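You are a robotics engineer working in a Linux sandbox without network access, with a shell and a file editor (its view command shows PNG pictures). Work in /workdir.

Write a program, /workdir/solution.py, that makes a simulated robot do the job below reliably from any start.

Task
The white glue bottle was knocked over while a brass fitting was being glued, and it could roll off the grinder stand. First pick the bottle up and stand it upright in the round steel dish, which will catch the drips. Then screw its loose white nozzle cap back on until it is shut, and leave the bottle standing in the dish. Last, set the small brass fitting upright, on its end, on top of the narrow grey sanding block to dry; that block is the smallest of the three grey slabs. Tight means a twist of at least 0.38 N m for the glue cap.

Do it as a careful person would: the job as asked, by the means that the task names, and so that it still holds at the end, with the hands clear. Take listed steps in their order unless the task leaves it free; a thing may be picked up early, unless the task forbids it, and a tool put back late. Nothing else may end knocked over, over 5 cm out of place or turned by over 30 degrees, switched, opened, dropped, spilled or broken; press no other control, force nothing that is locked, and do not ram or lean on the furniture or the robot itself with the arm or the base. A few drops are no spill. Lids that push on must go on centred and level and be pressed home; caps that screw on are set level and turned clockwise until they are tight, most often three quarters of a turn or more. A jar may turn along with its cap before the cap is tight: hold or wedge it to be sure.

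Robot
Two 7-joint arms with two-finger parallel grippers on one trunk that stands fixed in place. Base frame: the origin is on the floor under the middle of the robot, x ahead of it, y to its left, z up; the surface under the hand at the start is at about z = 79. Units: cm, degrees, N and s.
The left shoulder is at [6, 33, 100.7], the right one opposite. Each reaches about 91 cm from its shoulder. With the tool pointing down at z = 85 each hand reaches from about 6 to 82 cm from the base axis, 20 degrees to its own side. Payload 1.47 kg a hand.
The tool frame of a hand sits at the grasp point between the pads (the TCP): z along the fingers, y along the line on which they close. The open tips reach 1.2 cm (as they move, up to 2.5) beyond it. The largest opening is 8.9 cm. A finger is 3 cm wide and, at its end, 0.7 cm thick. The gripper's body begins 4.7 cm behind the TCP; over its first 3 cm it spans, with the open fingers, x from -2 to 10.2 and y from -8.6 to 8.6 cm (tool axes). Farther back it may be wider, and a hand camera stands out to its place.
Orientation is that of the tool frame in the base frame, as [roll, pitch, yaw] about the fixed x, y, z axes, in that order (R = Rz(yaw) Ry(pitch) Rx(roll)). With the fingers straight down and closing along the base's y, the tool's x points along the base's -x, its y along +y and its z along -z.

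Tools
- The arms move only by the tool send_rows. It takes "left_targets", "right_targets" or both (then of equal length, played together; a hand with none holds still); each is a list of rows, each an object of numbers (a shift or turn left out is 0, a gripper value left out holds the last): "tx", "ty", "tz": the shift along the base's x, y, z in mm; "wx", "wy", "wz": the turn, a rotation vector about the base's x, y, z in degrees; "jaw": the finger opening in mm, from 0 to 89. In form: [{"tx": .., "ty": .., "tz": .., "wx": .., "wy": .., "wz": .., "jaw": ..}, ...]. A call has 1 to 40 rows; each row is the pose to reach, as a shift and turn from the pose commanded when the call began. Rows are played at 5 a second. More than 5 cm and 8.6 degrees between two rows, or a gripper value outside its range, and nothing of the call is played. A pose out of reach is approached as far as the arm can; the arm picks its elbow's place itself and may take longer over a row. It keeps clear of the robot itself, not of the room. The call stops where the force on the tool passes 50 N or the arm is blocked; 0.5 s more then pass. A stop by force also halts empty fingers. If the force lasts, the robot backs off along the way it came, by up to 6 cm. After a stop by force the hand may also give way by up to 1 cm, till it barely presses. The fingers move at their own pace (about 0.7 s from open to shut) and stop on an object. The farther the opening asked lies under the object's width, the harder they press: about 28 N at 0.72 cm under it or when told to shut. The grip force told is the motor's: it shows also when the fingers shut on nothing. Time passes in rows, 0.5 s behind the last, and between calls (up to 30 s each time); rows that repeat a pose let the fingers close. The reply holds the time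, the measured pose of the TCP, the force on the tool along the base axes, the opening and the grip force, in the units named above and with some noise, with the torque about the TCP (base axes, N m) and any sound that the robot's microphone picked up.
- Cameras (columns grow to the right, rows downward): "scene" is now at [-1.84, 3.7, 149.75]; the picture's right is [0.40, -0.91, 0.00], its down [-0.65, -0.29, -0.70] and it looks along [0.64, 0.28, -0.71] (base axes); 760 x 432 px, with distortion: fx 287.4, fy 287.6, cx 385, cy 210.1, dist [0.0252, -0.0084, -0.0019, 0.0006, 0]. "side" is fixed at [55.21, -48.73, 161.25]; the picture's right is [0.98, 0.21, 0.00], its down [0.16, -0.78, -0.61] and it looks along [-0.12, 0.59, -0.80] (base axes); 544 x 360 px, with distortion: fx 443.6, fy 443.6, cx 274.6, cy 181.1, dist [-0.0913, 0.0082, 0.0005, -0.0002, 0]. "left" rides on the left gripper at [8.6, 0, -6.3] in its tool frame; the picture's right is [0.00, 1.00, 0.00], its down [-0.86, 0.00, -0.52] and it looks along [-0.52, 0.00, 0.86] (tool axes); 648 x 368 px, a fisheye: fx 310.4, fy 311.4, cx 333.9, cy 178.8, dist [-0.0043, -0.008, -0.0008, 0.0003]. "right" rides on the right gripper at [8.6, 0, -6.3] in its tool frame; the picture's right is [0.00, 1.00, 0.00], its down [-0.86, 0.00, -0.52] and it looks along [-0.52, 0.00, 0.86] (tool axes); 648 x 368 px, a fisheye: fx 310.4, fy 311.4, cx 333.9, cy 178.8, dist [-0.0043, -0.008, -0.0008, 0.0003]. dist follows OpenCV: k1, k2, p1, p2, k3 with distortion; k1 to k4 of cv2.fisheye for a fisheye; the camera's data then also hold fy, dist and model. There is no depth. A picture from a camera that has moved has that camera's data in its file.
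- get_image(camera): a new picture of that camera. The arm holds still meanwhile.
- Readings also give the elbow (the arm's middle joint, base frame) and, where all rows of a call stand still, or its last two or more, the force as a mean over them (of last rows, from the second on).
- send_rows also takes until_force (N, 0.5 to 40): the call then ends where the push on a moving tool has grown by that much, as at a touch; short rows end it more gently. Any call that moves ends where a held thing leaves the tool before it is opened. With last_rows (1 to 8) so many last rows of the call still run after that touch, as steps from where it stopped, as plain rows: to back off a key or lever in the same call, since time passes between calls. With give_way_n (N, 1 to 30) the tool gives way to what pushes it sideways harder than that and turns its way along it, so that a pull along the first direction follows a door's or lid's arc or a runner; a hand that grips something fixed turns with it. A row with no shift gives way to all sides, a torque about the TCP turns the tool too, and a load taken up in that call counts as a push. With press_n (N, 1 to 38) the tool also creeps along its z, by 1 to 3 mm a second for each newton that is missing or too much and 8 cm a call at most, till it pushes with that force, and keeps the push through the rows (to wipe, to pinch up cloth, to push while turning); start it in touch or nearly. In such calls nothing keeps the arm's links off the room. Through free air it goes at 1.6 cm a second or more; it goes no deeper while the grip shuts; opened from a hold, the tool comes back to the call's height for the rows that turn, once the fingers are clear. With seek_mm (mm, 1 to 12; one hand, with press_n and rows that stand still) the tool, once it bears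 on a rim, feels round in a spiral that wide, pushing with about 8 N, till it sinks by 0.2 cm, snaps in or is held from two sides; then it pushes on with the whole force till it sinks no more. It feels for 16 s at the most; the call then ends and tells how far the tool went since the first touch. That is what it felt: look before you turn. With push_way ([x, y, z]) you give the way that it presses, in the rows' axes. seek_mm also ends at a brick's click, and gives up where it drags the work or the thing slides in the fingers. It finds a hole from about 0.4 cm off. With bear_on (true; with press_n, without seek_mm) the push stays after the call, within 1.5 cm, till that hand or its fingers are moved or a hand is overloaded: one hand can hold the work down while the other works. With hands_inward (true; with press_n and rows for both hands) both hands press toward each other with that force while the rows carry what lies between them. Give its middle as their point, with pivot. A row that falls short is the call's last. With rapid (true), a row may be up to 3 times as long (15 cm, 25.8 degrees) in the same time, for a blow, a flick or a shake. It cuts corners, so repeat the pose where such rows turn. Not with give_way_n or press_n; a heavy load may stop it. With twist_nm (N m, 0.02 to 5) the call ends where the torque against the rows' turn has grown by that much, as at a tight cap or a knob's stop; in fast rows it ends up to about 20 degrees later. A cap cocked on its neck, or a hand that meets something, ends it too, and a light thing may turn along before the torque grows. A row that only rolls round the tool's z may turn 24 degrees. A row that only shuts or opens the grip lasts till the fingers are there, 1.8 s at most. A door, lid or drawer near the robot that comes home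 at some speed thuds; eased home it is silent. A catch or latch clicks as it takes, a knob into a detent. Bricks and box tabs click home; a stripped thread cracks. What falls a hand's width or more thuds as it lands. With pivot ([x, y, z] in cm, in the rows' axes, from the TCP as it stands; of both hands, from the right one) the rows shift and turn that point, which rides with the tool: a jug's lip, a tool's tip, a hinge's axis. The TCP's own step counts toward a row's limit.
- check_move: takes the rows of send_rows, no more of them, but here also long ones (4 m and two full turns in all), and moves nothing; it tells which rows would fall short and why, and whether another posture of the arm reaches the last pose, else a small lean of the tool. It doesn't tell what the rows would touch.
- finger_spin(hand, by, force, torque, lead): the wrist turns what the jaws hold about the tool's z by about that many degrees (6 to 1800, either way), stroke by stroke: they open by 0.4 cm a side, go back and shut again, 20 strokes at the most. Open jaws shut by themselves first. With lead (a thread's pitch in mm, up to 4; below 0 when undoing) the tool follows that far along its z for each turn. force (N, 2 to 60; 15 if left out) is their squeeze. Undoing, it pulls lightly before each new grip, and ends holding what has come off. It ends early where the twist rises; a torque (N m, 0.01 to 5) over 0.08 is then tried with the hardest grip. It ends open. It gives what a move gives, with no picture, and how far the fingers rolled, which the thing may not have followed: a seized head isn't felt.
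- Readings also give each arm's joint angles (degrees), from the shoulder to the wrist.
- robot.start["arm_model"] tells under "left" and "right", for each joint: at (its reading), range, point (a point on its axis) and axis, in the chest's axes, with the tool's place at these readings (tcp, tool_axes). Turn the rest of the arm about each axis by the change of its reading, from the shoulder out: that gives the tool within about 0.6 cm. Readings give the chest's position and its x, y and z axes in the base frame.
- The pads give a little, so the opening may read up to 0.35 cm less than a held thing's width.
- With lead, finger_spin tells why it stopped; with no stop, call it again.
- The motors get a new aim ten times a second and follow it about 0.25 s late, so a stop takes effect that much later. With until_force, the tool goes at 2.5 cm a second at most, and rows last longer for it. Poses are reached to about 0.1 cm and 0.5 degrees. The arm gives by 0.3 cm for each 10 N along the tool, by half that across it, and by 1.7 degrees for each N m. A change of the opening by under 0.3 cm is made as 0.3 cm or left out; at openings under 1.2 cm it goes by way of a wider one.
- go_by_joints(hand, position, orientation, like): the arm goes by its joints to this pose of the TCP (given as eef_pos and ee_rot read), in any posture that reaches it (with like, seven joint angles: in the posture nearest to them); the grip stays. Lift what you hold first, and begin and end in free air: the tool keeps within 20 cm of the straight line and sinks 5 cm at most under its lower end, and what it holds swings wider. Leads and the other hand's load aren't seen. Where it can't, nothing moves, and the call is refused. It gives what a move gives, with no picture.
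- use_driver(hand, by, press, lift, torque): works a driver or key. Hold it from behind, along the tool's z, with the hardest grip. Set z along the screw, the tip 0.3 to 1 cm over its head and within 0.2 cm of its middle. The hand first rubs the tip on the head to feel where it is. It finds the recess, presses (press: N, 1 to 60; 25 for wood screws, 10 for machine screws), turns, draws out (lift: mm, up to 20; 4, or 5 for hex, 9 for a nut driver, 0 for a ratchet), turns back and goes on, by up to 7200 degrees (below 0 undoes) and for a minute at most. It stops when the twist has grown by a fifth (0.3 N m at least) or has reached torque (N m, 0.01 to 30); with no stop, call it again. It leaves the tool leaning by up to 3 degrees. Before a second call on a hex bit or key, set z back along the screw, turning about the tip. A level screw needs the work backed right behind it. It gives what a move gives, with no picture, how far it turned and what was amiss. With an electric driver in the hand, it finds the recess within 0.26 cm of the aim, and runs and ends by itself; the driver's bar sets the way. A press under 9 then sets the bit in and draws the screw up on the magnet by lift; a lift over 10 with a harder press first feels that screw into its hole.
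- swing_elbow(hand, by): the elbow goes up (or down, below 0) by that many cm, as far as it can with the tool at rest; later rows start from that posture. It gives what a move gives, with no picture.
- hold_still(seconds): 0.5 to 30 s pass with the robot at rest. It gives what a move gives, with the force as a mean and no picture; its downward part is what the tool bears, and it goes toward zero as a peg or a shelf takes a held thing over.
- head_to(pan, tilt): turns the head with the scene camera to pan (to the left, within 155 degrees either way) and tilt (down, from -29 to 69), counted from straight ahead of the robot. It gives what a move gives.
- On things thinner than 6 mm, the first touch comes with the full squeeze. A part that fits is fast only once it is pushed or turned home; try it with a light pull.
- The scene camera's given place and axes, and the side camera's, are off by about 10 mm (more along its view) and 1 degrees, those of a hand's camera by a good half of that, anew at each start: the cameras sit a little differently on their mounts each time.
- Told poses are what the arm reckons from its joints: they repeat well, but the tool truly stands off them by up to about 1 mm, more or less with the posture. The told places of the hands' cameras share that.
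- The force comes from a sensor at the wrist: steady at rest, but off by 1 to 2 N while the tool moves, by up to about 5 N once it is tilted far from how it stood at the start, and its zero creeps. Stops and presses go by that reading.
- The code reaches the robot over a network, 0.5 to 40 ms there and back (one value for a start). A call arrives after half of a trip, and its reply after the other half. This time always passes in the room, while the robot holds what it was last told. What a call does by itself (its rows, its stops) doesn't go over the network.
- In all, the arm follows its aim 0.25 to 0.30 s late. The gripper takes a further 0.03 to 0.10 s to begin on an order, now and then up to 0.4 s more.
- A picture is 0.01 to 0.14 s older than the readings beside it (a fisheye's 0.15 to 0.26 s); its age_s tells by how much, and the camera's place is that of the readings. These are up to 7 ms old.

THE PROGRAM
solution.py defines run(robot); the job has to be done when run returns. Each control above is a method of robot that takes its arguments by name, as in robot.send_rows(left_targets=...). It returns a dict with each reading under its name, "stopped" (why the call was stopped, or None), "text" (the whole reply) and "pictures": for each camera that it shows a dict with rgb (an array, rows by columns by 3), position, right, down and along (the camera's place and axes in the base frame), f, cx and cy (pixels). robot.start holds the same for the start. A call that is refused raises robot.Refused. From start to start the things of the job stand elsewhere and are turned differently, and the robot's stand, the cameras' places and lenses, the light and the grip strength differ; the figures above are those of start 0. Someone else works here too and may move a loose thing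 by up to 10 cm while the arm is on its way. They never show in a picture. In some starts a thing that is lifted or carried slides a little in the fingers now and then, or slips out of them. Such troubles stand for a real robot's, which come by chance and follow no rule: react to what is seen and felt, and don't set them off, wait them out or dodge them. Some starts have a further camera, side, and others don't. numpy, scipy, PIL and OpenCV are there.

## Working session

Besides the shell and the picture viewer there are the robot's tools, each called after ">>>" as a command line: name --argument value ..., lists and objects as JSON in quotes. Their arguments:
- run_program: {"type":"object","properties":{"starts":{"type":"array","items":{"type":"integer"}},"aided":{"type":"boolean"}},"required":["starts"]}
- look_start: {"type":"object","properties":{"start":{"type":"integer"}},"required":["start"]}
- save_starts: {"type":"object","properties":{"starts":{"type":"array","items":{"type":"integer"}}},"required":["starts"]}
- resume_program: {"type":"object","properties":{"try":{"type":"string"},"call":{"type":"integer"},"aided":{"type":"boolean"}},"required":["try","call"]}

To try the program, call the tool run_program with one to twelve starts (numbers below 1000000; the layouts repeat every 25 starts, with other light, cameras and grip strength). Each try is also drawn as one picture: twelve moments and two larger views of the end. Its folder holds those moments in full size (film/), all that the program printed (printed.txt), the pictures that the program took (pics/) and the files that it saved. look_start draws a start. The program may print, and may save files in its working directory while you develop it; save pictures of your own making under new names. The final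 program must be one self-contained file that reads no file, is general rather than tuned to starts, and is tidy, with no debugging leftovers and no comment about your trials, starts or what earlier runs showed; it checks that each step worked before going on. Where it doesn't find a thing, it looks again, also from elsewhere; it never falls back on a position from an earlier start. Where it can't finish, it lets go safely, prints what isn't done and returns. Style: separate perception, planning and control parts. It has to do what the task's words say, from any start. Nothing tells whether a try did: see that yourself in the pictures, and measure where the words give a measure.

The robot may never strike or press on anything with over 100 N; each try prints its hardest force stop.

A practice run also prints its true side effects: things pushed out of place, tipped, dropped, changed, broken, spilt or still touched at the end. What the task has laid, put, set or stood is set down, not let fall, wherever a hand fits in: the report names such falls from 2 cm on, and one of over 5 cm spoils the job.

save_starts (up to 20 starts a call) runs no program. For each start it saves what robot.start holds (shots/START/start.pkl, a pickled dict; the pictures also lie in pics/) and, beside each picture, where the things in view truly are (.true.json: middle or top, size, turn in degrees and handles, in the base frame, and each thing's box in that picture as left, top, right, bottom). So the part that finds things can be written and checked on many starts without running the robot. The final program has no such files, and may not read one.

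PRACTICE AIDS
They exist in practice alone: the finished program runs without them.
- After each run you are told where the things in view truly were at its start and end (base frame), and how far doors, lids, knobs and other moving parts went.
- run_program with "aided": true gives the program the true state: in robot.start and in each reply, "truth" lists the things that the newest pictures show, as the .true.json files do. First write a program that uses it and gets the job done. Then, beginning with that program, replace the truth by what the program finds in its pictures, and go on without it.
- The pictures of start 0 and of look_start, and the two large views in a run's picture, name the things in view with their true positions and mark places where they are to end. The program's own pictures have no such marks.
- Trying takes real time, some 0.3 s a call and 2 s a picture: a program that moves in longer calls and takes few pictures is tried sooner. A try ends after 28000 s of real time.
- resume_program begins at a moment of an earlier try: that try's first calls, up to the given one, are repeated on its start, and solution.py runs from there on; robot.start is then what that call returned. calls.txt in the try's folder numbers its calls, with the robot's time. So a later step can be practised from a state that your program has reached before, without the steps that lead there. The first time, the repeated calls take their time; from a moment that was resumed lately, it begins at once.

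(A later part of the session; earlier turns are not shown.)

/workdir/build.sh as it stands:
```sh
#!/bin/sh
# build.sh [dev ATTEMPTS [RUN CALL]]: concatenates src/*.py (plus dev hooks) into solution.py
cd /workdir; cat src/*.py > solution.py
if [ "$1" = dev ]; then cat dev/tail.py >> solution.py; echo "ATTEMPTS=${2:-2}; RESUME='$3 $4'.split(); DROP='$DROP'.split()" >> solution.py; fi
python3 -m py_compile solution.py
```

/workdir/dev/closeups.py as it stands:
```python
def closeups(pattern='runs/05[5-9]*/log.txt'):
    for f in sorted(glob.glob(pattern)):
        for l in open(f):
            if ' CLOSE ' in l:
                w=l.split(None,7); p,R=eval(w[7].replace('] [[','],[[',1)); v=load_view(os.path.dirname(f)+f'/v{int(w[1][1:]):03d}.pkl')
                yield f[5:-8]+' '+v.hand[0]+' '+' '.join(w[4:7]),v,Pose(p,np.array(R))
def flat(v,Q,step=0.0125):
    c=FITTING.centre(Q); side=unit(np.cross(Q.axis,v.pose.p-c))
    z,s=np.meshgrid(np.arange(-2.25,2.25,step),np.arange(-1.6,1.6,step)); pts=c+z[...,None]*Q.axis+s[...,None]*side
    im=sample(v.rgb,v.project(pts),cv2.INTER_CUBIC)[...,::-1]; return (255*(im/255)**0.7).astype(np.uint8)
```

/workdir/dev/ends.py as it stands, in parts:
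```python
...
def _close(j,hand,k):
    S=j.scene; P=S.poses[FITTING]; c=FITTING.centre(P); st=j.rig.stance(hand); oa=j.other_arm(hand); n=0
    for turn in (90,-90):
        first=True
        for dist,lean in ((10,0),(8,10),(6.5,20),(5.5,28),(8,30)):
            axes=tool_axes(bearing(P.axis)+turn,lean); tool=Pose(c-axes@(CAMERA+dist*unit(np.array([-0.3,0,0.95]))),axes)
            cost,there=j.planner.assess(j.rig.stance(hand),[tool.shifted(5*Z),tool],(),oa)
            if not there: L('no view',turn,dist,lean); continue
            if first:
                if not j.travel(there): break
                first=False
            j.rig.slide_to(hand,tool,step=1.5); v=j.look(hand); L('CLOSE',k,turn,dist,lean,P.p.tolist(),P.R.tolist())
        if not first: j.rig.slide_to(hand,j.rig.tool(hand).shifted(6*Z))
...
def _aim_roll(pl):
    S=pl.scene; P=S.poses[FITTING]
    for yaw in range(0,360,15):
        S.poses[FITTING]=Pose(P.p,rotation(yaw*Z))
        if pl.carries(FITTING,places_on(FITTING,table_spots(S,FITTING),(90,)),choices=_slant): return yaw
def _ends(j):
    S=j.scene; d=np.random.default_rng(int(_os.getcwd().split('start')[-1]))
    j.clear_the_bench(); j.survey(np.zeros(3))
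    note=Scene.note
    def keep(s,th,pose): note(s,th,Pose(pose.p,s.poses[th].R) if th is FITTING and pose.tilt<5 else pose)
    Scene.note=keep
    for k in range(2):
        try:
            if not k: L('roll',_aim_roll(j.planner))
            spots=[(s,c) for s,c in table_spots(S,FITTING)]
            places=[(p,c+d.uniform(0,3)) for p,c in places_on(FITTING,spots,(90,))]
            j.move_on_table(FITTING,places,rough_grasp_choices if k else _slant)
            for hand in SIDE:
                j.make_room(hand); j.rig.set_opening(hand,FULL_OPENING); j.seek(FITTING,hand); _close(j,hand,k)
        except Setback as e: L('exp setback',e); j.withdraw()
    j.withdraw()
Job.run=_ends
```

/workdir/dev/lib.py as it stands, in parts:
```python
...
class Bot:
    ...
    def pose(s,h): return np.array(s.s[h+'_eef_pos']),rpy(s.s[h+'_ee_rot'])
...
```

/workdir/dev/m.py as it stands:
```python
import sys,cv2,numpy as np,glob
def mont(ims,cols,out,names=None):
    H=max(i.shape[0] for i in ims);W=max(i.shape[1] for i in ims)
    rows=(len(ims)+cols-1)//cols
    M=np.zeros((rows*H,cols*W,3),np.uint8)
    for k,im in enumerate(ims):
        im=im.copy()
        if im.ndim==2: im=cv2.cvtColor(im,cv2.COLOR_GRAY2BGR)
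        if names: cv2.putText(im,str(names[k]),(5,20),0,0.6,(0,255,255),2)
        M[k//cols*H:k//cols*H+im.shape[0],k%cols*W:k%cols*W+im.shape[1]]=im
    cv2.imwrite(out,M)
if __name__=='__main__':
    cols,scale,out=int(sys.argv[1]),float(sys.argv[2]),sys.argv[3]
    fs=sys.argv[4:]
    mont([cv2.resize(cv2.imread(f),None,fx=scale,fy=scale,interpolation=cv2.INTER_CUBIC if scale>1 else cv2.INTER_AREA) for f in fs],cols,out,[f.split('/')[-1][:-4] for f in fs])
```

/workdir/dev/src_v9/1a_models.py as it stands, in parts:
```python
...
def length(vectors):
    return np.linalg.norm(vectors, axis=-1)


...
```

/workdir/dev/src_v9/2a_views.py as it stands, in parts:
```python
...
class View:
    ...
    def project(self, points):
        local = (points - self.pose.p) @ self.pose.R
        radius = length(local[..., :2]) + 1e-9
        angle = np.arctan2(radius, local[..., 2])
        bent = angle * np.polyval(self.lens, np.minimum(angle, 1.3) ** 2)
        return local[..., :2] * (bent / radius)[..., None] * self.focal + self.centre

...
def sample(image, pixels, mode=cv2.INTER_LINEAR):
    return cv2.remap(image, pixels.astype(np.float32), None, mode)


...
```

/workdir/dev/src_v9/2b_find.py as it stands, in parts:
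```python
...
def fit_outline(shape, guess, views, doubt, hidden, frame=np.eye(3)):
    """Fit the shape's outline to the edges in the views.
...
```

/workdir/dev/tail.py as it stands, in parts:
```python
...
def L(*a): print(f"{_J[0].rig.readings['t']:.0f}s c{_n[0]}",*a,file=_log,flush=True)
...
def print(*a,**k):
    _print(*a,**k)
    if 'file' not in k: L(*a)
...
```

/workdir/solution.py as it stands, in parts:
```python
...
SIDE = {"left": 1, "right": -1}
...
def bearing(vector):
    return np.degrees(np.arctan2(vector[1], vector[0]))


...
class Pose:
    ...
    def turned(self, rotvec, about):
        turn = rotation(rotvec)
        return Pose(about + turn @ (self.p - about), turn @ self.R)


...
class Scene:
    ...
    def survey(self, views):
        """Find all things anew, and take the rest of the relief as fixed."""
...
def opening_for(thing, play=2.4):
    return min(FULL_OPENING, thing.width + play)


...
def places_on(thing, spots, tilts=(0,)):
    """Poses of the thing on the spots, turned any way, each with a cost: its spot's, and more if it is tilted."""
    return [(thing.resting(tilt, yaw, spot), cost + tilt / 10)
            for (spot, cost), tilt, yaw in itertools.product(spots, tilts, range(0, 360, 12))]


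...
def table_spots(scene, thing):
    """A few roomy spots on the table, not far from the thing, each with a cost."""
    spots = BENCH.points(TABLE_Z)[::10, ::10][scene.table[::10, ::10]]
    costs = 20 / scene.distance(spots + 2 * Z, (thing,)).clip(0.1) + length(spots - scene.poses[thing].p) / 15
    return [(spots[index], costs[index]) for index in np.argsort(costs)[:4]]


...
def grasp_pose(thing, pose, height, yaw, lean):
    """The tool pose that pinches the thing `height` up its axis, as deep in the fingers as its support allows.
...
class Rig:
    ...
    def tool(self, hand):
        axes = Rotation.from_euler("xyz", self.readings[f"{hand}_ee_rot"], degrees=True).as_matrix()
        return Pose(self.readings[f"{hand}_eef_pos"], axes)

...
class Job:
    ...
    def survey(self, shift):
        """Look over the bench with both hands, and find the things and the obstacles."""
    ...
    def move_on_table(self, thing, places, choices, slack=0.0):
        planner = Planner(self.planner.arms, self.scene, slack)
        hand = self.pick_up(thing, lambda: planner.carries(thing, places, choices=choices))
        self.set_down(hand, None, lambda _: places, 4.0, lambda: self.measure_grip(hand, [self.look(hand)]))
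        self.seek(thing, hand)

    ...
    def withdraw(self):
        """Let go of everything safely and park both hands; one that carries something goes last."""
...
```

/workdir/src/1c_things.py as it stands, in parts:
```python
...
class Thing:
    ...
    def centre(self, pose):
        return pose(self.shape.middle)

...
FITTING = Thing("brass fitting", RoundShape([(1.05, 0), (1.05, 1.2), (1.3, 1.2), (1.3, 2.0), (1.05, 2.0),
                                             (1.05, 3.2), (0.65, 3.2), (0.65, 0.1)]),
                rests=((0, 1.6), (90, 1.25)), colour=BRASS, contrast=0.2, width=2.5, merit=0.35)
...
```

View /workdir/dev/o.png

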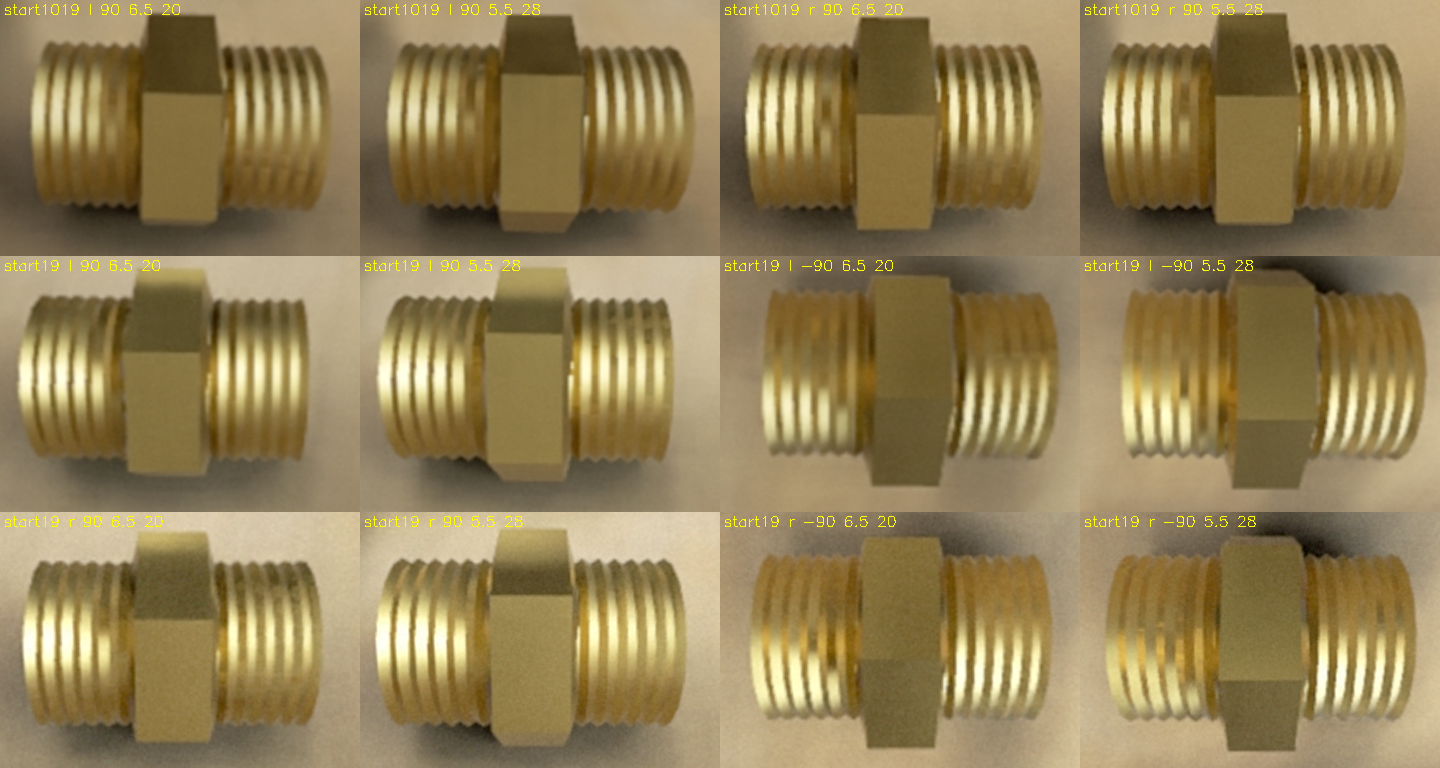

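```bash
cd /workdir && cat > /tmp/f5.py <<'E'
exec(open('/workdir/dev/common.py').read()); exec(open('dev/closeups.py').read())
rows=[]; none=lambda v,p:np.zeros(len(p),bool)
for n,v,Q in closeups():
    if ' 5.5 ' not in n: continue
    s=fit_outline(FITTING.shape,Q,[v],(0.15,0.15,0.1,0,0,3),none); Q=s.pose
    c=FITTING.centre(Q); e=v.pose.p-c; e=e-(e@Q.axis)*Q.axis; D=length(e); toward=e/D; side=np.cross(Q.axis,toward)
    for sg in (1,-1):
        z,r=np.meshgrid(np.arange(-1.8,1.8,0.005),np.arange(1.25,0.7,-0.005)); k=1/D
        pts=c+z[...,None]*Q.axis+r[...,None]*(sg*np.sqrt(1-k*k)*side+k*toward)
        im=sample(v.rgb,v.project(pts),cv2.INTER_CUBIC)[...,::-1].astype(np.float32); im=np.clip((im-im.mean((0,1)))*2.2+128,0,255).astype(np.uint8)
        for x in (-1.6,-0.4,0,0.4,1.6): cv2.line(im,(int((x+1.8)*200),0),(int((x+1.8)*200),14),(0,0,255),1)
        rows.append(im)
cv2.imwrite('dev/o.png',np.hstack([np.vstack(rows[0::2]),np.vstack(rows[1::2])]))
E
python3 /tmp/f5.py
```

```text
(no output)
```

View /workdir/dev/o.png

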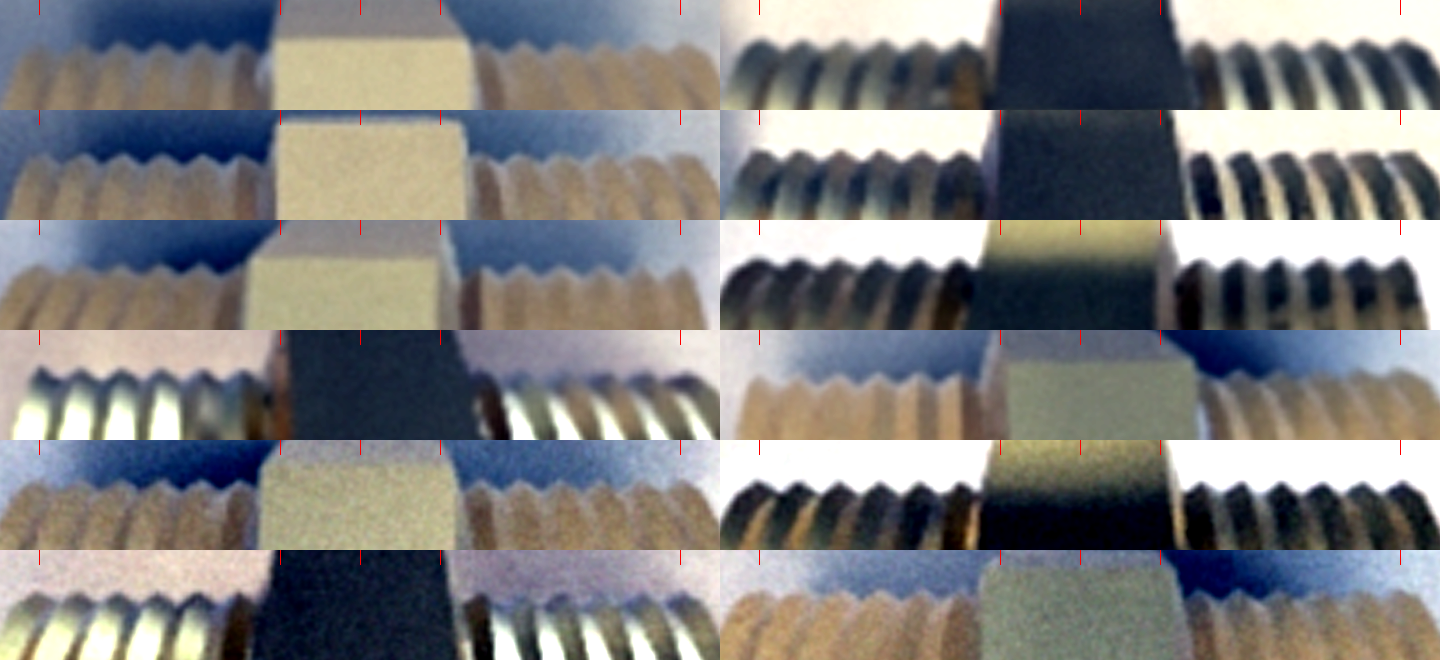

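```bash
cd /workdir && tail -9 runs/055_start19/log.txt | cut -c1-150; grep -m1 CLOSE runs/055_start1019/log.txt | python3 -c "
import sys; l=sys.stdin.read(); w=l.split(None,7); p,R=eval(w[7].replace('] [[','],[[',1)); print([round(r[2],2) for r in R])"; tail -4 runs/055_start1019/log.txt | cut -c1-150; cat > /tmp/e.py <<'E'
s=open('dev/ends.py').read()
s=s.replace("((10,0),(8,10),(6.5,20),(5.5,28),(8,30))","((8,10),(6,20))")
a=s.index("    for k in range(2):"); b=s.index("    j.withdraw()\nJob.run")
s=s[:a]+'''    def down(thing,pose):
        for s in (0,180): yield grasp_pose(thing,pose,1.6,bearing(pose.axis)+s,0),opening_for(thing),0
    for k in range(5):
        try:
            if not k:
                L('roll',_aim_roll(j.planner)); j.move_on_table(FITTING,places_on(FITTING,table_spots(S,FITTING),(90,)),_slant)
            else:
                P=S.poses[FITTING]; j.move_on_table(FITTING,[(P.turned((180,90,180,45)[k-1]*Z,FITTING.centre(P)),0)],down)
            hand=min(SIDE,key=lambda h:length(j.rig.tool(h).p-S.poses[FITTING].p)); _close(j,hand,k)
        except Setback as e: L('exp setback',e); j.withdraw(); j.survey(np.zeros(3))
'''+s[b:]
open('dev/ends.py','w').write(s)
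E
python3 /tmp/e.py; ./build.sh dev 1; cat dev/ends.py >> solution.py; python3 -m py_compile solution.py
```

```text
238s c190 CLOSE 0 -90 5.5 28 [50.91166789777613, -5.995842890995641, 80.29991791759919] [[4.229132443884981e-05, 0.2309409200449364, -0.97296777421466
240s c193 CLOSE 0 -90 8 30 [50.91166789777613, -5.995842890995641, 80.29991791759919] [[4.229132443884981e-05, 0.2309409200449364, -0.972967774214666]
242s c194 carries 54s brass fitting rough_grasp_choices 0.0 571 [49.4 -6.4 81.6] yaw13 lean-0
280s c198 travel right [49.4 -6.4 90.6] yaw13 lean-0 5s True [  25   11    7  114   -2   55 -161] off 1
281s c200 find brass fitting right True [0.66, 0.66] err [-0.01  0.07  0.1 ] tilt 90.0/90 true [49.4, -6.4, 80.2]
288s c204 still brass fitting True [0.61, 0.61] err [-0.01  0.07  0.1 ] tilt 90.0/90 true [49.4, -6.4, 80.2]
291s c206 stop stopped in ro the held thing left the tool [('right', [49.35, -6.25, 84.7], [-0.3, 0.4, -0.2])]
291s c206 exp setback the brass fitting is not in the right hand
299s c211 end, real 410
[-1.0, 0.07, 0.0]
262s c177 still brass fitting True [0.66, 0.66] err [-0.06 -0.04  0.1 ] tilt 90.0/90 true [49.4, -5.5, 80.2]
275s c182 stop stopped (righ the held thing left the tool []
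275s c182 exp setback the brass fitting is not in the right hand
282s c187 end, real 392
```

>>> run_program --starts '[19]' --aided true

```text
start 19: the program ran to its end; ended at 497 s after 341 calls; force stops 0; side effects: brass nipple tipped; picture: runs/056_start19/film.png
truly, at the start (base frame, cm): wood glue bottle middle [39.3, 5.1, 82.6], turned -90.0 degrees; steel parts dish middle [39.5, -28.7, 81.1], turned 72.0 degrees; brass fitting middle [50.0, 1.0, 80.6], turned -90.0 degrees; grey sanding block middle [73.1, -3.4, 84.0], turned -145.0 degrees; eye shield middle [62.0, -23.4, 106.1], turned to 0.0 degrees (shut 100.0, open 0.0); tool rest middle [53.6, -23.5, 88.0], slid to 0.0 (shut 0.0, open 2.2); tool rest clamp knob middle [52.7, -27.1, 87.1], turned to 180.0 degrees (shut 0.0, open 180.0); fittings box middle [60.2, 11.6, 89.0], turned -57.0 degrees; belt roller middle [37.9, -45.3, 87.9], turned to 0.0 degrees (shut 0.0, open 360.0); grinding wheel middle [64.2, -23.7, 89.7], turned to 0.0 degrees (shut 0.0, open 360.0); glue cap middle [40.0, -15.0, 81.1], turned -90.0 degrees; grinder switch middle [55.7, -34.5, 82.1], turned to -14.0 degrees (shut -14.0, open 14.0); clear fittings pack middle [66.1, 11.1, 86.8], turned -57.0 degrees; concrete paver middle [57.4, 28.7, 81.5], turned -57.0 degrees; grey lapping stone middle [63.5, 32.7, 85.5], turned -31.0 degrees; wide pine packer middle [73.2, -3.2, 80.5], turned -145.0 degrees
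truly, at the end (base frame, cm): wood glue bottle middle [39.3, 5.1, 82.6], turned -90.0 degrees; steel parts dish middle [39.5, -28.7, 81.1], turned 72.0 degrees; brass fitting middle [49.2, -6.4, 80.2], turned -139.0 degrees; grey sanding block middle [73.1, -3.4, 84.0], turned -145.0 degrees; belt roller middle [37.9, -45.3, 87.9], turned to 0.0 degrees (shut 0.0, open 360.0); tool rest clamp knob middle [52.7, -27.1, 87.1], turned to 180.0 degrees (shut 0.0, open 180.0); tool rest middle [53.6, -23.5, 88.0], slid to 0.0 (shut 0.0, open 2.2); rusty steel wedge middle [51.5, 59.0, 90.7], turned -12.0 degrees; glue cap middle [40.0, -15.0, 81.1], turned -90.0 degrees; eye shield middle [62.0, -23.4, 106.1], turned to 0.0 degrees (shut 100.0, open 0.0); grinder switch middle [55.7, -34.5, 82.1], turned to -14.0 degrees (shut -14.0, open 14.0); quench pot middle [42.0, -65.0, 83.5], turned -90.0 degrees
truly, parts that move: eye shield turns from 100 (shut) to 0 (open) degrees: 0 at the start, 0 to 0 on the way, 0 at the end; tool rest slides from 0 (shut) to 22 (open) mm: 0 at the start, 0 to 0 on the way, 0 at the end; tool rest clamp knob turns from 0 (shut) to 180 (open) degrees: 180 at the start, 180 to 180 on the way, 180 at the end; belt roller turns from 0 (shut) to 360 (open) degrees: 0 at the start, 0 to 0 on the way, 0 at the end; grinding wheel turns from 0 (shut) to 360 (open) degrees: 0 at the start, 0 to 0 on the way, 0 at the end; grinder switch turns from -14 (shut) to 14 (open) degrees: -14 at the start, -14 to -14 on the way, -14 at the end
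```

```bash
cd /workdir && ./build.sh; grep -i "setback\|AFTER" runs/056_start19/log.txt | cut -c1-130; cat > /tmp/f4.py <<'E'
exec(open('/workdir/dev/common.py').read()); exec(open('dev/closeups.py').read())
ims=[]
for n,v,Q in closeups('runs/056*/log.txt'):
    if ' 6 ' in n:
        im=flat(v,Q,0.016); cv2.putText(im,n[12:]+f' axis {bearing(Q.axis):.0f}',(3,14),0,.5,(0,255,255),1); ims.append(im)
print(len(ims)); ims=(ims+[0*ims[0]]*12)[:10]
cv2.imwrite('dev/o.png',np.vstack([np.hstack(ims[k:k+5]) for k in range(0,10,5)]))
E
python3 /tmp/f4.py
```

```text
153s c104 AFTER move_on_table brass fitting err [-0.06  0.07  0.1 ] tilt 90.0/90 true [49.3, -6.4, 80.2]
174s c124 exp setback there is no clear way to a grip
324s c225 AFTER move_on_table brass fitting err [-0.02 -0.1   0.1 ] tilt 90.0/90 true [49.3, -6.3, 80.2]
400s c273 AFTER move_on_table brass fitting err [0.02 0.04 0.1 ] tilt 90.0/90 true [49.0, -6.4, 80.2]
465s c317 AFTER move_on_table brass fitting err [-0.06 -0.01  0.1 ] tilt 90.0/90 true [49.2, -6.4, 80.2]
8
```

View /workdir/dev/o.png

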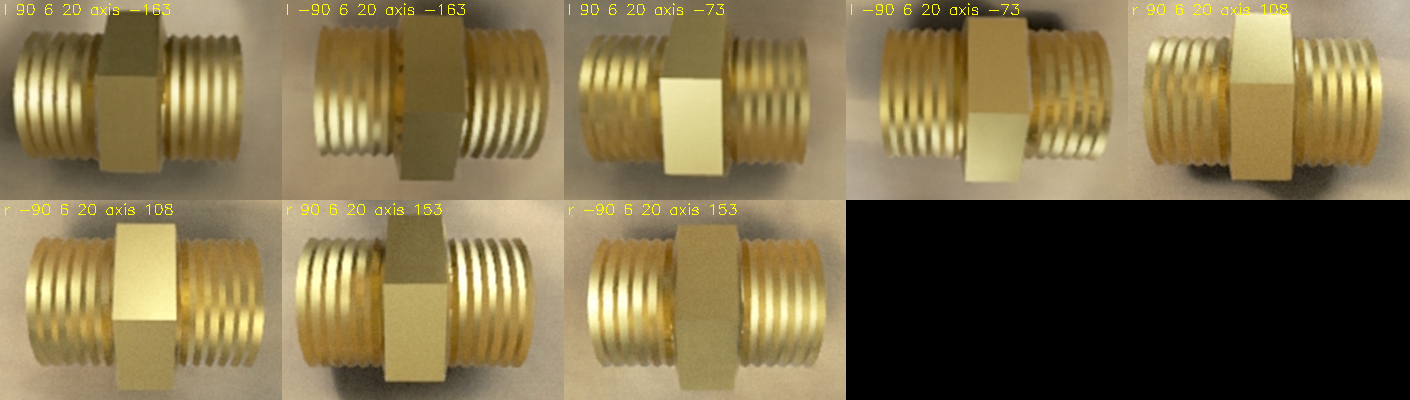

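```bash
cd /workdir && md5sum solution.py && diff -rq src dev/src_v9; wc -l solution.py src/*.py; ls runs 2>/dev/null | tail -5; ls
```

```text
6809fa1af0d559a8fcdb409ec922772f  solution.py
  1942 solution.py
   216 src/1a_models.py
    70 src/1b_shapes.py
    41 src/1c_things.py
   196 src/2a_views.py
   232 src/2b_find.py
   143 src/2c_scene.py
   460 src/3_planning.py
   124 src/4_control.py
   460 src/5_job.py
  3884 total
054_start1019
054_start19
055_start1019
055_start19
056_start19
__pycache__
build.sh
dev
pics
runs
shots
solution.py
src
start0
```

```bash
cd /workdir && cat src/3_planning.py
```

```text
# ======================================================================================
# Planning: where to grip, where to look from, and by which way to get there
# ======================================================================================

HOVER = 9.0            # the hand looks at a thing from this far before it goes in
CAP_GRIP_HEIGHT = 1.0  # on its skirt
LOOK_GAP = 5.0         # the cap is this far over the neck when both are looked at
MARGINS = (3.0, 2.3, 1.6)   # kept to everything on an arm's way: the first that leaves a way
LOW_WAYS = ((2.0, 1.0), (1.6, 4.0))   # margin and climb: a small part is carried low, so that it can't fall far
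SLACKS = (0.0, 0.7, 1.4, 2.1)   # how far a hand may reach into the relief, which fills the room under overhangs
DISH_SLIDE = 9.0       # the dish is slid this far if it is in the way
STROKE = 75            # one turn of the wrist on the cap
REST_JOINTS = np.array([0.0, -58, -5, 134, -5, 105, -125])
WORK_JOINTS = np.array([25.0, -15, 3, 108, 0, 88, 0])
LEVERS = np.array([0.8, 0.8, 0.6, 0.6, 0.3, 0.4, 0.2])   # about how far the arm sweeps for a degree of each joint
CAMERA = np.array([8.6, 0.0, -6.3])
GAZE = unit(np.array([-0.62, 0.0, 0.78]))   # a line of sight that passes clear of the fingers


def survey_poses(hand, shift):
    """Two rows of neighbouring views for the relief, then two turned ones for the calibration."""
    views = ((35, 26, 112, 20, -5), (36, 18, 112, 10, -5), (37, 10, 112, 0, -5), (37, 2, 111, 0, -5),
             (44, -1, 115, 0, 28), (44, 6, 116, 0, 28), (44, 13, 116, 5, 28), (44, 20, 116, 10, 28),
             (40, 10, 110, 80, -5), (40, 6, 110, 170, -30))
    side = SIDE[hand]
    return [Pose([x, y * side, z], tool_axes(yaw * side, lean)).shifted(shift) for x, y, z, yaw, lean in views]


def opening_for(thing, play=2.4):
    return min(FULL_OPENING, thing.width + play)


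def drawn_back(tool, distance=HOVER):
    """The tool out of a grip: straight up if it points down more or less, else back along its fingers."""
    return tool.shifted(distance * (Z if tool.tilt > 130 else -tool.axis))


def lifted(tool, thing):
    """The tool once it has taken the thing up. A small thing leaves by the way that the hand came."""
    return tool.shifted(5 * Z) if thing is BOTTLE or tool.tilt > 130 else drawn_back(tool)


def way_out(tool):
    return [drawn_back(tool, distance) for distance in np.linspace(0, HOVER, 4)]


def moved_along(tool, thing, before, after):
    """The tool pose shifted and turned as the thing was from one pose to the other."""
    centre = thing.centre(before)
    return tool.turned(swing(before.axis, after.axis), centre).shifted(thing.centre(after) - centre)


def set_at(pose, spot, axis=Z):
    """The pose with its foot on the spot and its axis this way, turned as little as that takes."""
    return Pose(spot, rotation(swing(pose.axis, axis)) @ pose.R)


def places_on(thing, spots, tilts=(0,)):
    """Poses of the thing on the spots, turned any way, each with a cost: its spot's, and more if it is tilted."""
    return [(thing.resting(tilt, yaw, spot), cost + tilt / 10)
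            for (spot, cost), tilt, yaw in itertools.product(spots, tilts, range(0, 360, 12))]


def dish_places(scene):
    middle = scene.dish_floor()
    return places_on(BOTTLE, [(middle, 0.0)] + [(middle + 0.6 * heading(yaw), 1.5) for yaw in range(0, 360, 90)])


def block_places(scene):
    along = scene.poses[BLOCK].R[:, 0]
    return places_on(FITTING, [(scene.block_top() + shift * along, 0.3 * abs(shift)) for shift in (0, -3, 3)])


def table_spots(scene, thing):
    """A few roomy spots on the table, not far from the thing, each with a cost."""
    spots = BENCH.points(TABLE_Z)[::10, ::10][scene.table[::10, ::10]]
    costs = 20 / scene.distance(spots + 2 * Z, (thing,)).clip(0.1) + length(spots - scene.poses[thing].p) / 15
    return [(spots[index], costs[index]) for index in np.argsort(costs)[:4]]


@dataclass(frozen=True)
class Grip:
    """A thing in the hand, with its pose in the tool frame."""
    thing: Thing
    pose: Pose

    @staticmethod
    def on(thing, pose, tool):
        """The grip that comes of shutting the fingers on the thing: they draw it to their middle."""
        held = tool.inverse() @ pose
        centre, end_to_end = thing.centre(held), abs(held.axis[1]) > 0.7
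        held = held.turned(swing(held.axis, held.axis * (Y if end_to_end else X + Z)), centre)
        return Grip(thing, held.shifted(-centre[1] * Y))

    def tool_for(self, thing_pose):
        return thing_pose @ self.pose.inverse()


@dataclass(frozen=True)
class Stance:
    """An arm at one moment, real or planned."""
    hand: str
    tool: Pose
    opening: float
    grip: Grip = None
    joints: np.ndarray = None

    def load(self):
        return (self.grip.thing,) if self.grip else ()

    def hand_spheres(self):
        """The gripper and what it holds, in the tool frame."""
        spheres = gripper_spheres(round(self.opening, 1))
        if self.grip:
            surface = self.grip.pose(self.grip.thing.shape.surface)
            spheres = np.vstack([spheres, np.c_[surface, np.zeros(len(surface))]])
        return spheres


def straight(start, end, step=2.5, turn=6.5):
    """Tool poses in small steps from one pose to another, without the first."""
    shift, rotvec = end.p - start.p, rotation_vector(end.R @ start.R.T)
    count = int(max(length(shift) / step, length(rotvec) / turn)) + 1
    return [Pose(start.p + part * shift, rotation(part * rotvec) @ start.R) for part in np.arange(1, count + 1) / count]


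def between(a, b, sweep):
    """Joint angles in steps of at most `sweep` from a to b, without the first."""
    return np.linspace(a, b, int(length((b - a) * LEVERS) / sweep) + 2)[1:]


def join(ends, targets, is_clear):
    """A clear line of postures between the ends, or None: a tree grows from each end,
    by turns toward one of the targets and toward the other tree."""
    def grow(tree, target, most):
        branch = tree[length((np.array([each[-1] for each in tree]) - target) * LEVERS).argmin()]
        steps = list(itertools.takewhile(is_clear, between(branch[-1], target, 2.0)[:most]))
        tree += [branch + steps[:count] for count in range(len(steps), 0, -3)]
        return branch + steps

    trees = [[[end]] for end in ends]
    for turn, target in enumerate(targets):
        own = grow(trees[turn % 2], target, 6)
        other = grow(trees[1 - turn % 2], own[-1], 60)
        if np.allclose(own[-1], other[-1]):
            return (own + other[-2::-1])[::-1 if turn % 2 else 1]
    return None


def shortened(line, passable):
    """The corners that are left of a line of postures when it takes every short cut."""
    corners, at = [line[0]], 0
    while at < len(line) - 1:
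        at = next((to for to in range(len(line) - 1, at + 1, -2) if passable(line[at], line[to])), at + 1)
        corners.append(line[at])
    return corners


def grasp_pose(thing, pose, height, yaw, lean):
    """The tool pose that pinches the thing `height` up its axis, as deep in the fingers as its support allows.
    Leaning fingers take a small thing over their lower corner, where they reach deepest."""
    axes, pinch = tool_axes(yaw, lean), pose(height * Z)
    sine, cosine = np.abs(heading(lean)[1::-1])
    aside = 0 if thing is BOTTLE else min(0.5, 0.85 * sine)
    room = pinch[2] - thing.lowest(pose) - (0.4 if thing is CAP and not lean else 0.15)
    overlap = (room - (1.5 - aside) * sine) / cosine
    return Pose(pinch - np.sign(lean) * aside * axes[:, 0], axes).backed(max(0.7, finger_reach(thing.width) - overlap))


def grasp_choices(thing, pose):
    """Tool poses and openings that grip the thing, each with a cost for its awkwardness.
    The leans are those that the tool will have once the thing is upright."""
    lies, opening = pose.tilt > 45, opening_for(thing)
    if thing is BOTTLE:
        heights, leans = (9.5, 10.3, 11.1, 8.7), (62, 55, 69, 75, -62)
    elif lies:
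        heights, leans = (1.6,), (58, 50, 42, 63, 74, 85, 105, -42, -50, -80, -105)
    else:
        heights, leans = (CAP_GRIP_HEIGHT if thing is CAP else 1.6,), (0, 15, -15, 25, -25, 35, -35)
    for height, lean in itertools.product(heights, leans):
        cost = 0.3 * abs(height - heights[0]) + min(abs(lean - leans[0]), 60) / 30
        if not lies:
            for yaw in range(0, 360, 15):
                yield grasp_pose(thing, pose, height, yaw, lean), opening, cost
        elif pose.tilt - abs(lean) < 60:
            yaw = bearing(np.sign(lean) * pose.axis)
            yield grasp_pose(thing, pose, height, yaw, lean - np.sign(lean) * pose.tilt), opening, cost


def rough_grasp_choices(thing, pose):
    """Grips that are good enough to bring a small thing out of a corner:
    from any side, with little play, and if need be with the fingertips only."""
    lies, surface = pose.tilt > 45, pose(thing.shape.surface)
    backings = (0, 0.3, 0.6) if thing is FITTING and not lies else (0, 0.3)
    for turn, lean, backing in itertools.product(range(0, 360, 10), range(-60, 61, 12), backings):
        tool = grasp_pose(thing, pose, 1.6, bearing(pose.axis) + turn, lean).backed(backing).shifted(1.15 * backing * Z)
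        span = 2 * np.abs((surface - tool.p) @ tool.R[:, 1]).max()
        askew = abs(heading(2 * turn)[1]) * lies
        yield tool, span + 1.0, 3 * askew + abs(lean) / 30 + 4 * backing


def ranked(choices):
    """The feasible ones of these (cost, choice) pairs as choices alone, the cheapest first."""
    return [choice for cost, choice in sorted(choices, key=lambda pair: pair[0]) if cost < np.inf]


def worry(clearance):
    """The cost of coming this near to something."""
    return 8 * np.exp(-clearance / 0.8) if clearance > 0.1 else np.inf


def strain(joints):
    """The cost of a posture: for being unlike the usual one, and for being near its limits."""
    limits = max(0, abs(joints[6]) - 160) / 15 + max(0, 55 - joints[3]) / 15 + max(0, 15 - abs(joints[5])) / 15
    return length((joints - WORK_JOINTS)[:6]) / 150 + limits


class Planner:
    def __init__(self, arms, scene, slack=0.0):
        self.arms, self.scene, self.slack = arms, scene, slack
        self.dice = np.random.default_rng(0)

    def spheres(self, stance):
        """The whole arm in the base frame."""
        links = self.arms[stance.hand].link_spheres(stance.joints)
        return np.vstack([placed(stance.hand_spheres(), stance.tool), links])

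    def clearance(self, spheres, ignore=(), other_arm=None, grace=0.0, slack=0.0):
        """The smallest gap between each set of spheres and anything else. The other arm is given more room;
        the table and the block, which are known well, count as farther by `grace`."""
        centres, radii = spheres[..., :3], spheres[..., 3]
        to_support = self.scene.distance_to_supports(centres) - radii
        to_the_rest = self.scene.distance(centres, (*ignore, BLOCK), slack) - radii
        gaps = np.minimum(to_the_rest, to_support + grace * (to_support > -0.5))
        if other_arm is not None:
            gaps = np.minimum(gaps, (sphere_distance(centres, other_arm) - radii) / 2)
        return gaps.min(-1)

    def hand_clearance(self, stance, tools, ignore=(), other_arm=None):
        """The clearance of the gripper and its load at each of the tool poses."""
        spheres = np.array([placed(stance.hand_spheres(), tool) for tool in tools])
        return self.clearance(spheres, ignore + stance.load(), other_arm, grace=2.5, slack=self.slack)

    def trace(self, stance, tools, other_arm=None):
        """Follow tool poses as the arm would. Gives the stance at the end, or None if
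        one is out of reach, and the clearance of the links at each."""
        arm, joints, clearances = self.arms[stance.hand], stance.joints, np.full(len(tools), -np.inf)
        for index, tool in enumerate(tools):
            joints = arm.solve(tool, joints)
            if joints is None:
                return None, clearances
            clearances[index] = self.clearance(arm.link_spheres(joints), stance.load(), other_arm)
        return replace(stance, tool=tools[-1], joints=joints), clearances

    def onward(self, stance, tool):
        """The stance after a straight move to a tool pose nearby, or None."""
        return self.trace(stance, straight(stance.tool, tool))[0]

    def at_joints(self, stance, joints):
        return replace(stance, tool=self.arms[stance.hand].forward(joints)[0], joints=joints)

    def in_the_open(self, stance, other_arm, margin):
        """If the arm is in a tight spot, the clearest stance a short straight move away; else the stance itself."""
        def clearance(each):
            return self.clearance(self.spheres(each), stance.load(), other_arm)

        best, least = stance, clearance(stance) - 0.2
        for direction in (Z, -stance.tool.axis, -X):
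            there = stance
            for _ in range(6):
                there = self.onward(there, there.tool.shifted(2 * direction)) if clearance(best) < margin else None
                if not there or clearance(there) < least:
                    break
                if clearance(there) > clearance(best) + 0.3:
                    best = there
        return best

    def way(self, stance, goal, other_arm, margin, climb=np.inf):
        """Joint angles that lead to `goal` with a margin to everything, less of it near the ends; or None.
        The tool rises by no more than `climb` over the higher end."""
        def clearance(joints):
            there = self.at_joints(stance, joints)
            drips = stance.load() == (BOTTLE,) and (there.tool @ stance.grip.pose).tilt > 100
            if drips or there.tool.p[2] > ceiling:
                return -np.inf
            return self.clearance(self.spheres(there), stance.load(), other_arm)

        def is_clear(joints):
            return clearance(joints) >= min(margin, *(at_ends - 0.3 + 0.06 * length((ends - joints) * LEVERS)))

        def passable(a, b):
            return all(map(is_clear, self.dice.permutation(between(a, b, 2.0))))

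        ends = np.array([stance.joints, goal])
        ceiling = max(self.at_joints(stance, joints).tool.p[2] for joints in ends) + climb
        at_ends = np.array([clearance(joints) for joints in ends])
        if passable(*ends):
            return ends
        on_line = ends[0] + self.dice.uniform(-0.2, 1.2, (1000, 1)).clip(0, 1) * (ends[1] - ends[0])
        aside = self.dice.normal(size=(1000, 7)) * np.linspace(4, 22, 1000)[:, None] / LEVERS
        line = join(ends, (on_line + aside).clip(*self.arms[stance.hand].limits), is_clear)
        if line is None:
            return None
        corners = shortened(line, passable)[::-1]
        line = [corners[0], *(joints for a, b in zip(corners, corners[1:]) for joints in between(a, b, 2.0))]
        return shortened(line, passable)[::-1]

    def posture(self, hand, goal):
        """The joints with which the arm would arrive at the goal from its usual posture, or None."""
        arm = self.arms[hand]
        joints = arm.rolled(WORK_JOINTS, goal)
        for tool in straight(arm.forward(joints)[0], goal, step=12, turn=20):
            joints = arm.solve(tool, joints, any_roll=True)
            if joints is None:
                return None
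        return joints if abs(joints[6]) < arm.limits[1, 6] else None

    def assess(self, stance, tools, ignore=(), other_arm=None):
        """The cost of passing through these tool poses and the stance at the first, or else (inf, None)."""
        cost = worry(self.hand_clearance(stance, tools, ignore, other_arm).min())
        joints = None if cost == np.inf else self.posture(stance.hand, tools[0])
        if joints is None:
            return np.inf, None
        stance = replace(stance, tool=tools[0], joints=joints)
        last, link_clearance = self.trace(stance, tools, other_arm)
        if last is None:
            return np.inf, None
        return cost + strain(joints) + strain(last.joints) + worry(link_clearance.min()), stance

    def grasps(self, hand, thing, ignore=(), choices=grasp_choices):
        """The ways for this hand to grip the thing where it is, as (cost, stance at the grip)."""
        found = []
        for tool, opening, awkwardness in choices(thing, self.scene.poses[thing]):
            cost, stance = self.assess(Stance(hand, tool, opening), way_out(tool), (thing, *ignore))
            if stance:
                found.append((cost + awkwardness, stance))
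        return sorted(found, key=lambda item: item[0])

    def cap_grasps(self, turning):
        """Stances in which to grip the cap along its axis, the best first, if the hand is to go on to `turning`."""
        return ranked((cost + length(stance.joints - turning.joints) / 150, stance)
                      for cost, stance in self.grasps(turning.hand, CAP)
                      if angle_between(-stance.tool.axis, self.scene.poses[CAP].axis) < 3)

    def placings(self, hand, grip, places, support):
        """The ways to set the held thing in one of the places and to draw back, as (cost, stance at the place)."""
        found = []
        for place, awkwardness in places:
            tool = grip.tool_for(place)
            holding = Stance(hand, tool, grip.thing.width, grip)
            above = [tool.shifted(rise * Z) for rise in (0.5, 2.5, 5)]
            cost, stance = self.assess(holding, above, (support,))
            if stance:
                empty = Stance(hand, tool, opening_for(grip.thing, 1.2))
                cost += worry(self.hand_clearance(empty, way_out(tool), (grip.thing,)).min())
                found.append((cost + awkwardness, replace(stance, tool=tool)))
        return sorted((item for item in found if item[0] < np.inf), key=lambda item: item[0])

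    def carries(self, thing, places, support=None, choices=grasp_choices):
        """Stances in which to grip the thing so that it can then be set in one of the places, the best first."""
        found = []
        for hand in SIDE:
            known = {}
            for cost, stance in self.grasps(hand, thing, choices=choices):
                grip = Grip.on(thing, self.scene.poses[thing], stance.tool)
                kind = tuple(np.round(np.r_[grip.pose.p, grip.pose.axis], 1))
                if kind not in known:
                    known[kind] = self.placings(hand, grip, places, support)[:8] if len(known) < 40 else []
                if known[kind]:
                    later = min(more + length(stance.joints - end.joints) / 150 for more, end in known[kind])
                    found.append((cost + later, stance))
        return ranked(found)

    def handy_places(self, thing):
        """Places in which the thing, as it lies, can be gripped at the slant that it takes to stand it up."""
        places = []
        for (spot, cost), yaw in itertools.product(table_spots(self.scene, thing), range(0, 360, 30)):
            pose = thing.resting(self.scene.poses[thing].tilt, yaw, spot)
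            slanted = way_out(grasp_pose(thing, pose, 1.6, yaw, -50))
            stances = [Stance(hand, slanted[0], opening_for(thing)) for hand in SIDE]
            cost += min(self.assess(stance, slanted, (thing,))[0] for stance in stances)
            places.append((pose, cost))
        return [place for place in places if place[1] < np.inf]

    def room_to_grip(self, thing):
        """The clearance of the roomiest grip on a small thing."""
        return max(self.hand_clearance(Stance(None, tool, opening), way_out(tool), (thing,)).min()
                   for tool, opening, _ in rough_grasp_choices(thing, self.scene.poses[thing]))

    def slides(self, shift):
        """Stances in which to grip the bottle so that the dish can be slid by it, the best first."""
        riders, found = self.scene.riders(), []
        for hand in SIDE:
            for cost, stance in self.grasps(hand, BOTTLE, riders[2:])[:40]:
                end = stance.tool.shifted(shift + DISH_PLAY * unit(shift))
                tools = [stance.tool, *straight(stance.tool, end), *way_out(end)]
                found.append((cost + self.assess(stance, tools, riders)[0], stance))
        return ranked(found)

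    def dish_shift(self, thing):
        """The slide of the dish that makes most room to grip a small thing, or None if none helps."""
        least, found = self.room_to_grip(thing) + 0.2, []
        for shift in filter(self.scene.dish_can_slide, (DISH_SLIDE * heading(yaw) for yaw in range(0, 360, 15))):
            scene = copy(self.scene)
            scene.poses = scene.poses_after_slide(shift)
            room = Planner(self.arms, scene).room_to_grip(thing)
            found.append((-room if room > least else np.inf, shift))
        return next(filter(self.slides, ranked(found)), None)

    def screwings(self):
        """Pairs of stances, the best first: one hand on the cap at the start of a stroke, the other on the bottle."""
        neck, found = self.scene.neck(), []
        for turner in SIDE:
            holds = [item for item in self.grasps(OTHER[turner], BOTTLE, (CAP,)) if item[1].tool.R[2, 0] < 0][:30]
            for yaw in range(0, 360, 15):
                first = grasp_pose(CAP, neck, CAP_GRIP_HEIGHT, yaw, 0)
                sweep = [first.shifted(6 * Z)] + [first.turned(-k / 4 * STROKE * Z, first.p) for k in range(5)]
                cost, turning = self.assess(Stance(turner, first, opening_for(CAP, 1.0)), sweep, (BOTTLE, CAP))
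                if turning:
                    gripper = turning.hand_spheres()
                    swept = np.vstack([self.spheres(turning), *(placed(gripper, tool) for tool in sweep)])
                    sight = capsule(neck(Z), sweep[0](CAMERA), 1.2)
                    for hold_cost, holding in holds:
                        holder = self.spheres(holding)
                        gaps = [(sphere_distance(each[:, :3], holder) - each[:, 3]).min() for each in (swept, sight)]
                        crowding = worry(gaps[0]) + worry(gaps[1] + 1)
                        found.append((cost + hold_cost + crowding, (replace(turning, tool=first), holding)))
        return ranked(found)

    def screwing(self):
        """The best of those pairs in which the holding hand can get past the other while that waits over the neck."""
        pairs = self.screwings()
        for turning, holding in pairs[:48:3]:
            waiting = self.onward(turning, turning.tool.shifted(LOOK_GAP * Z))
            before = self.onward(holding, drawn_back(holding.tool))
            parked = self.at_joints(holding, REST_JOINTS)
            if waiting and before and self.way(parked, before.joints, self.spheres(waiting), MARGINS[0]) is not None:
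                return turning, holding
        if not pairs:
            raise NoWay("there is no room for both hands at the bottle")
        return pairs[0]

    def lookouts(self, stance, things, other_arm, used=()):
        """Stances in which this hand's camera has a free view of the things, unlike the `used` ones; best first."""
        poses, found = self.scene.poses, []
        aim = np.mean([thing.centre(poses[thing]) for thing in things], 0)
        for yaw, lean, distance in itertools.product(range(0, 360, 30), (-20, 0, 20), (25, 32, 39)):
            axes = tool_axes(yaw, lean)
            tool = Pose(aim - axes @ (CAMERA + distance * GAZE), axes)
            cost, there = self.assess(stance, [tool], (), other_arm)
            if there:
                cost += worry(self.clearance(self.spheres(there), (), other_arm) / 3)
                for thing in things:
                    surface = poses[thing](thing.shape.surface)
                    cost += 6 * self.scene.hides(thing, surface, tool(CAMERA), other_arm).mean()
                cost += sum(max(0, 5 - length(tool(CAMERA) - old.tool(CAMERA)) / 4) for old in used)
                found.append((cost + length(there.joints - stance.joints) / 300 + distance / 30, there))
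        return ranked(found)
```

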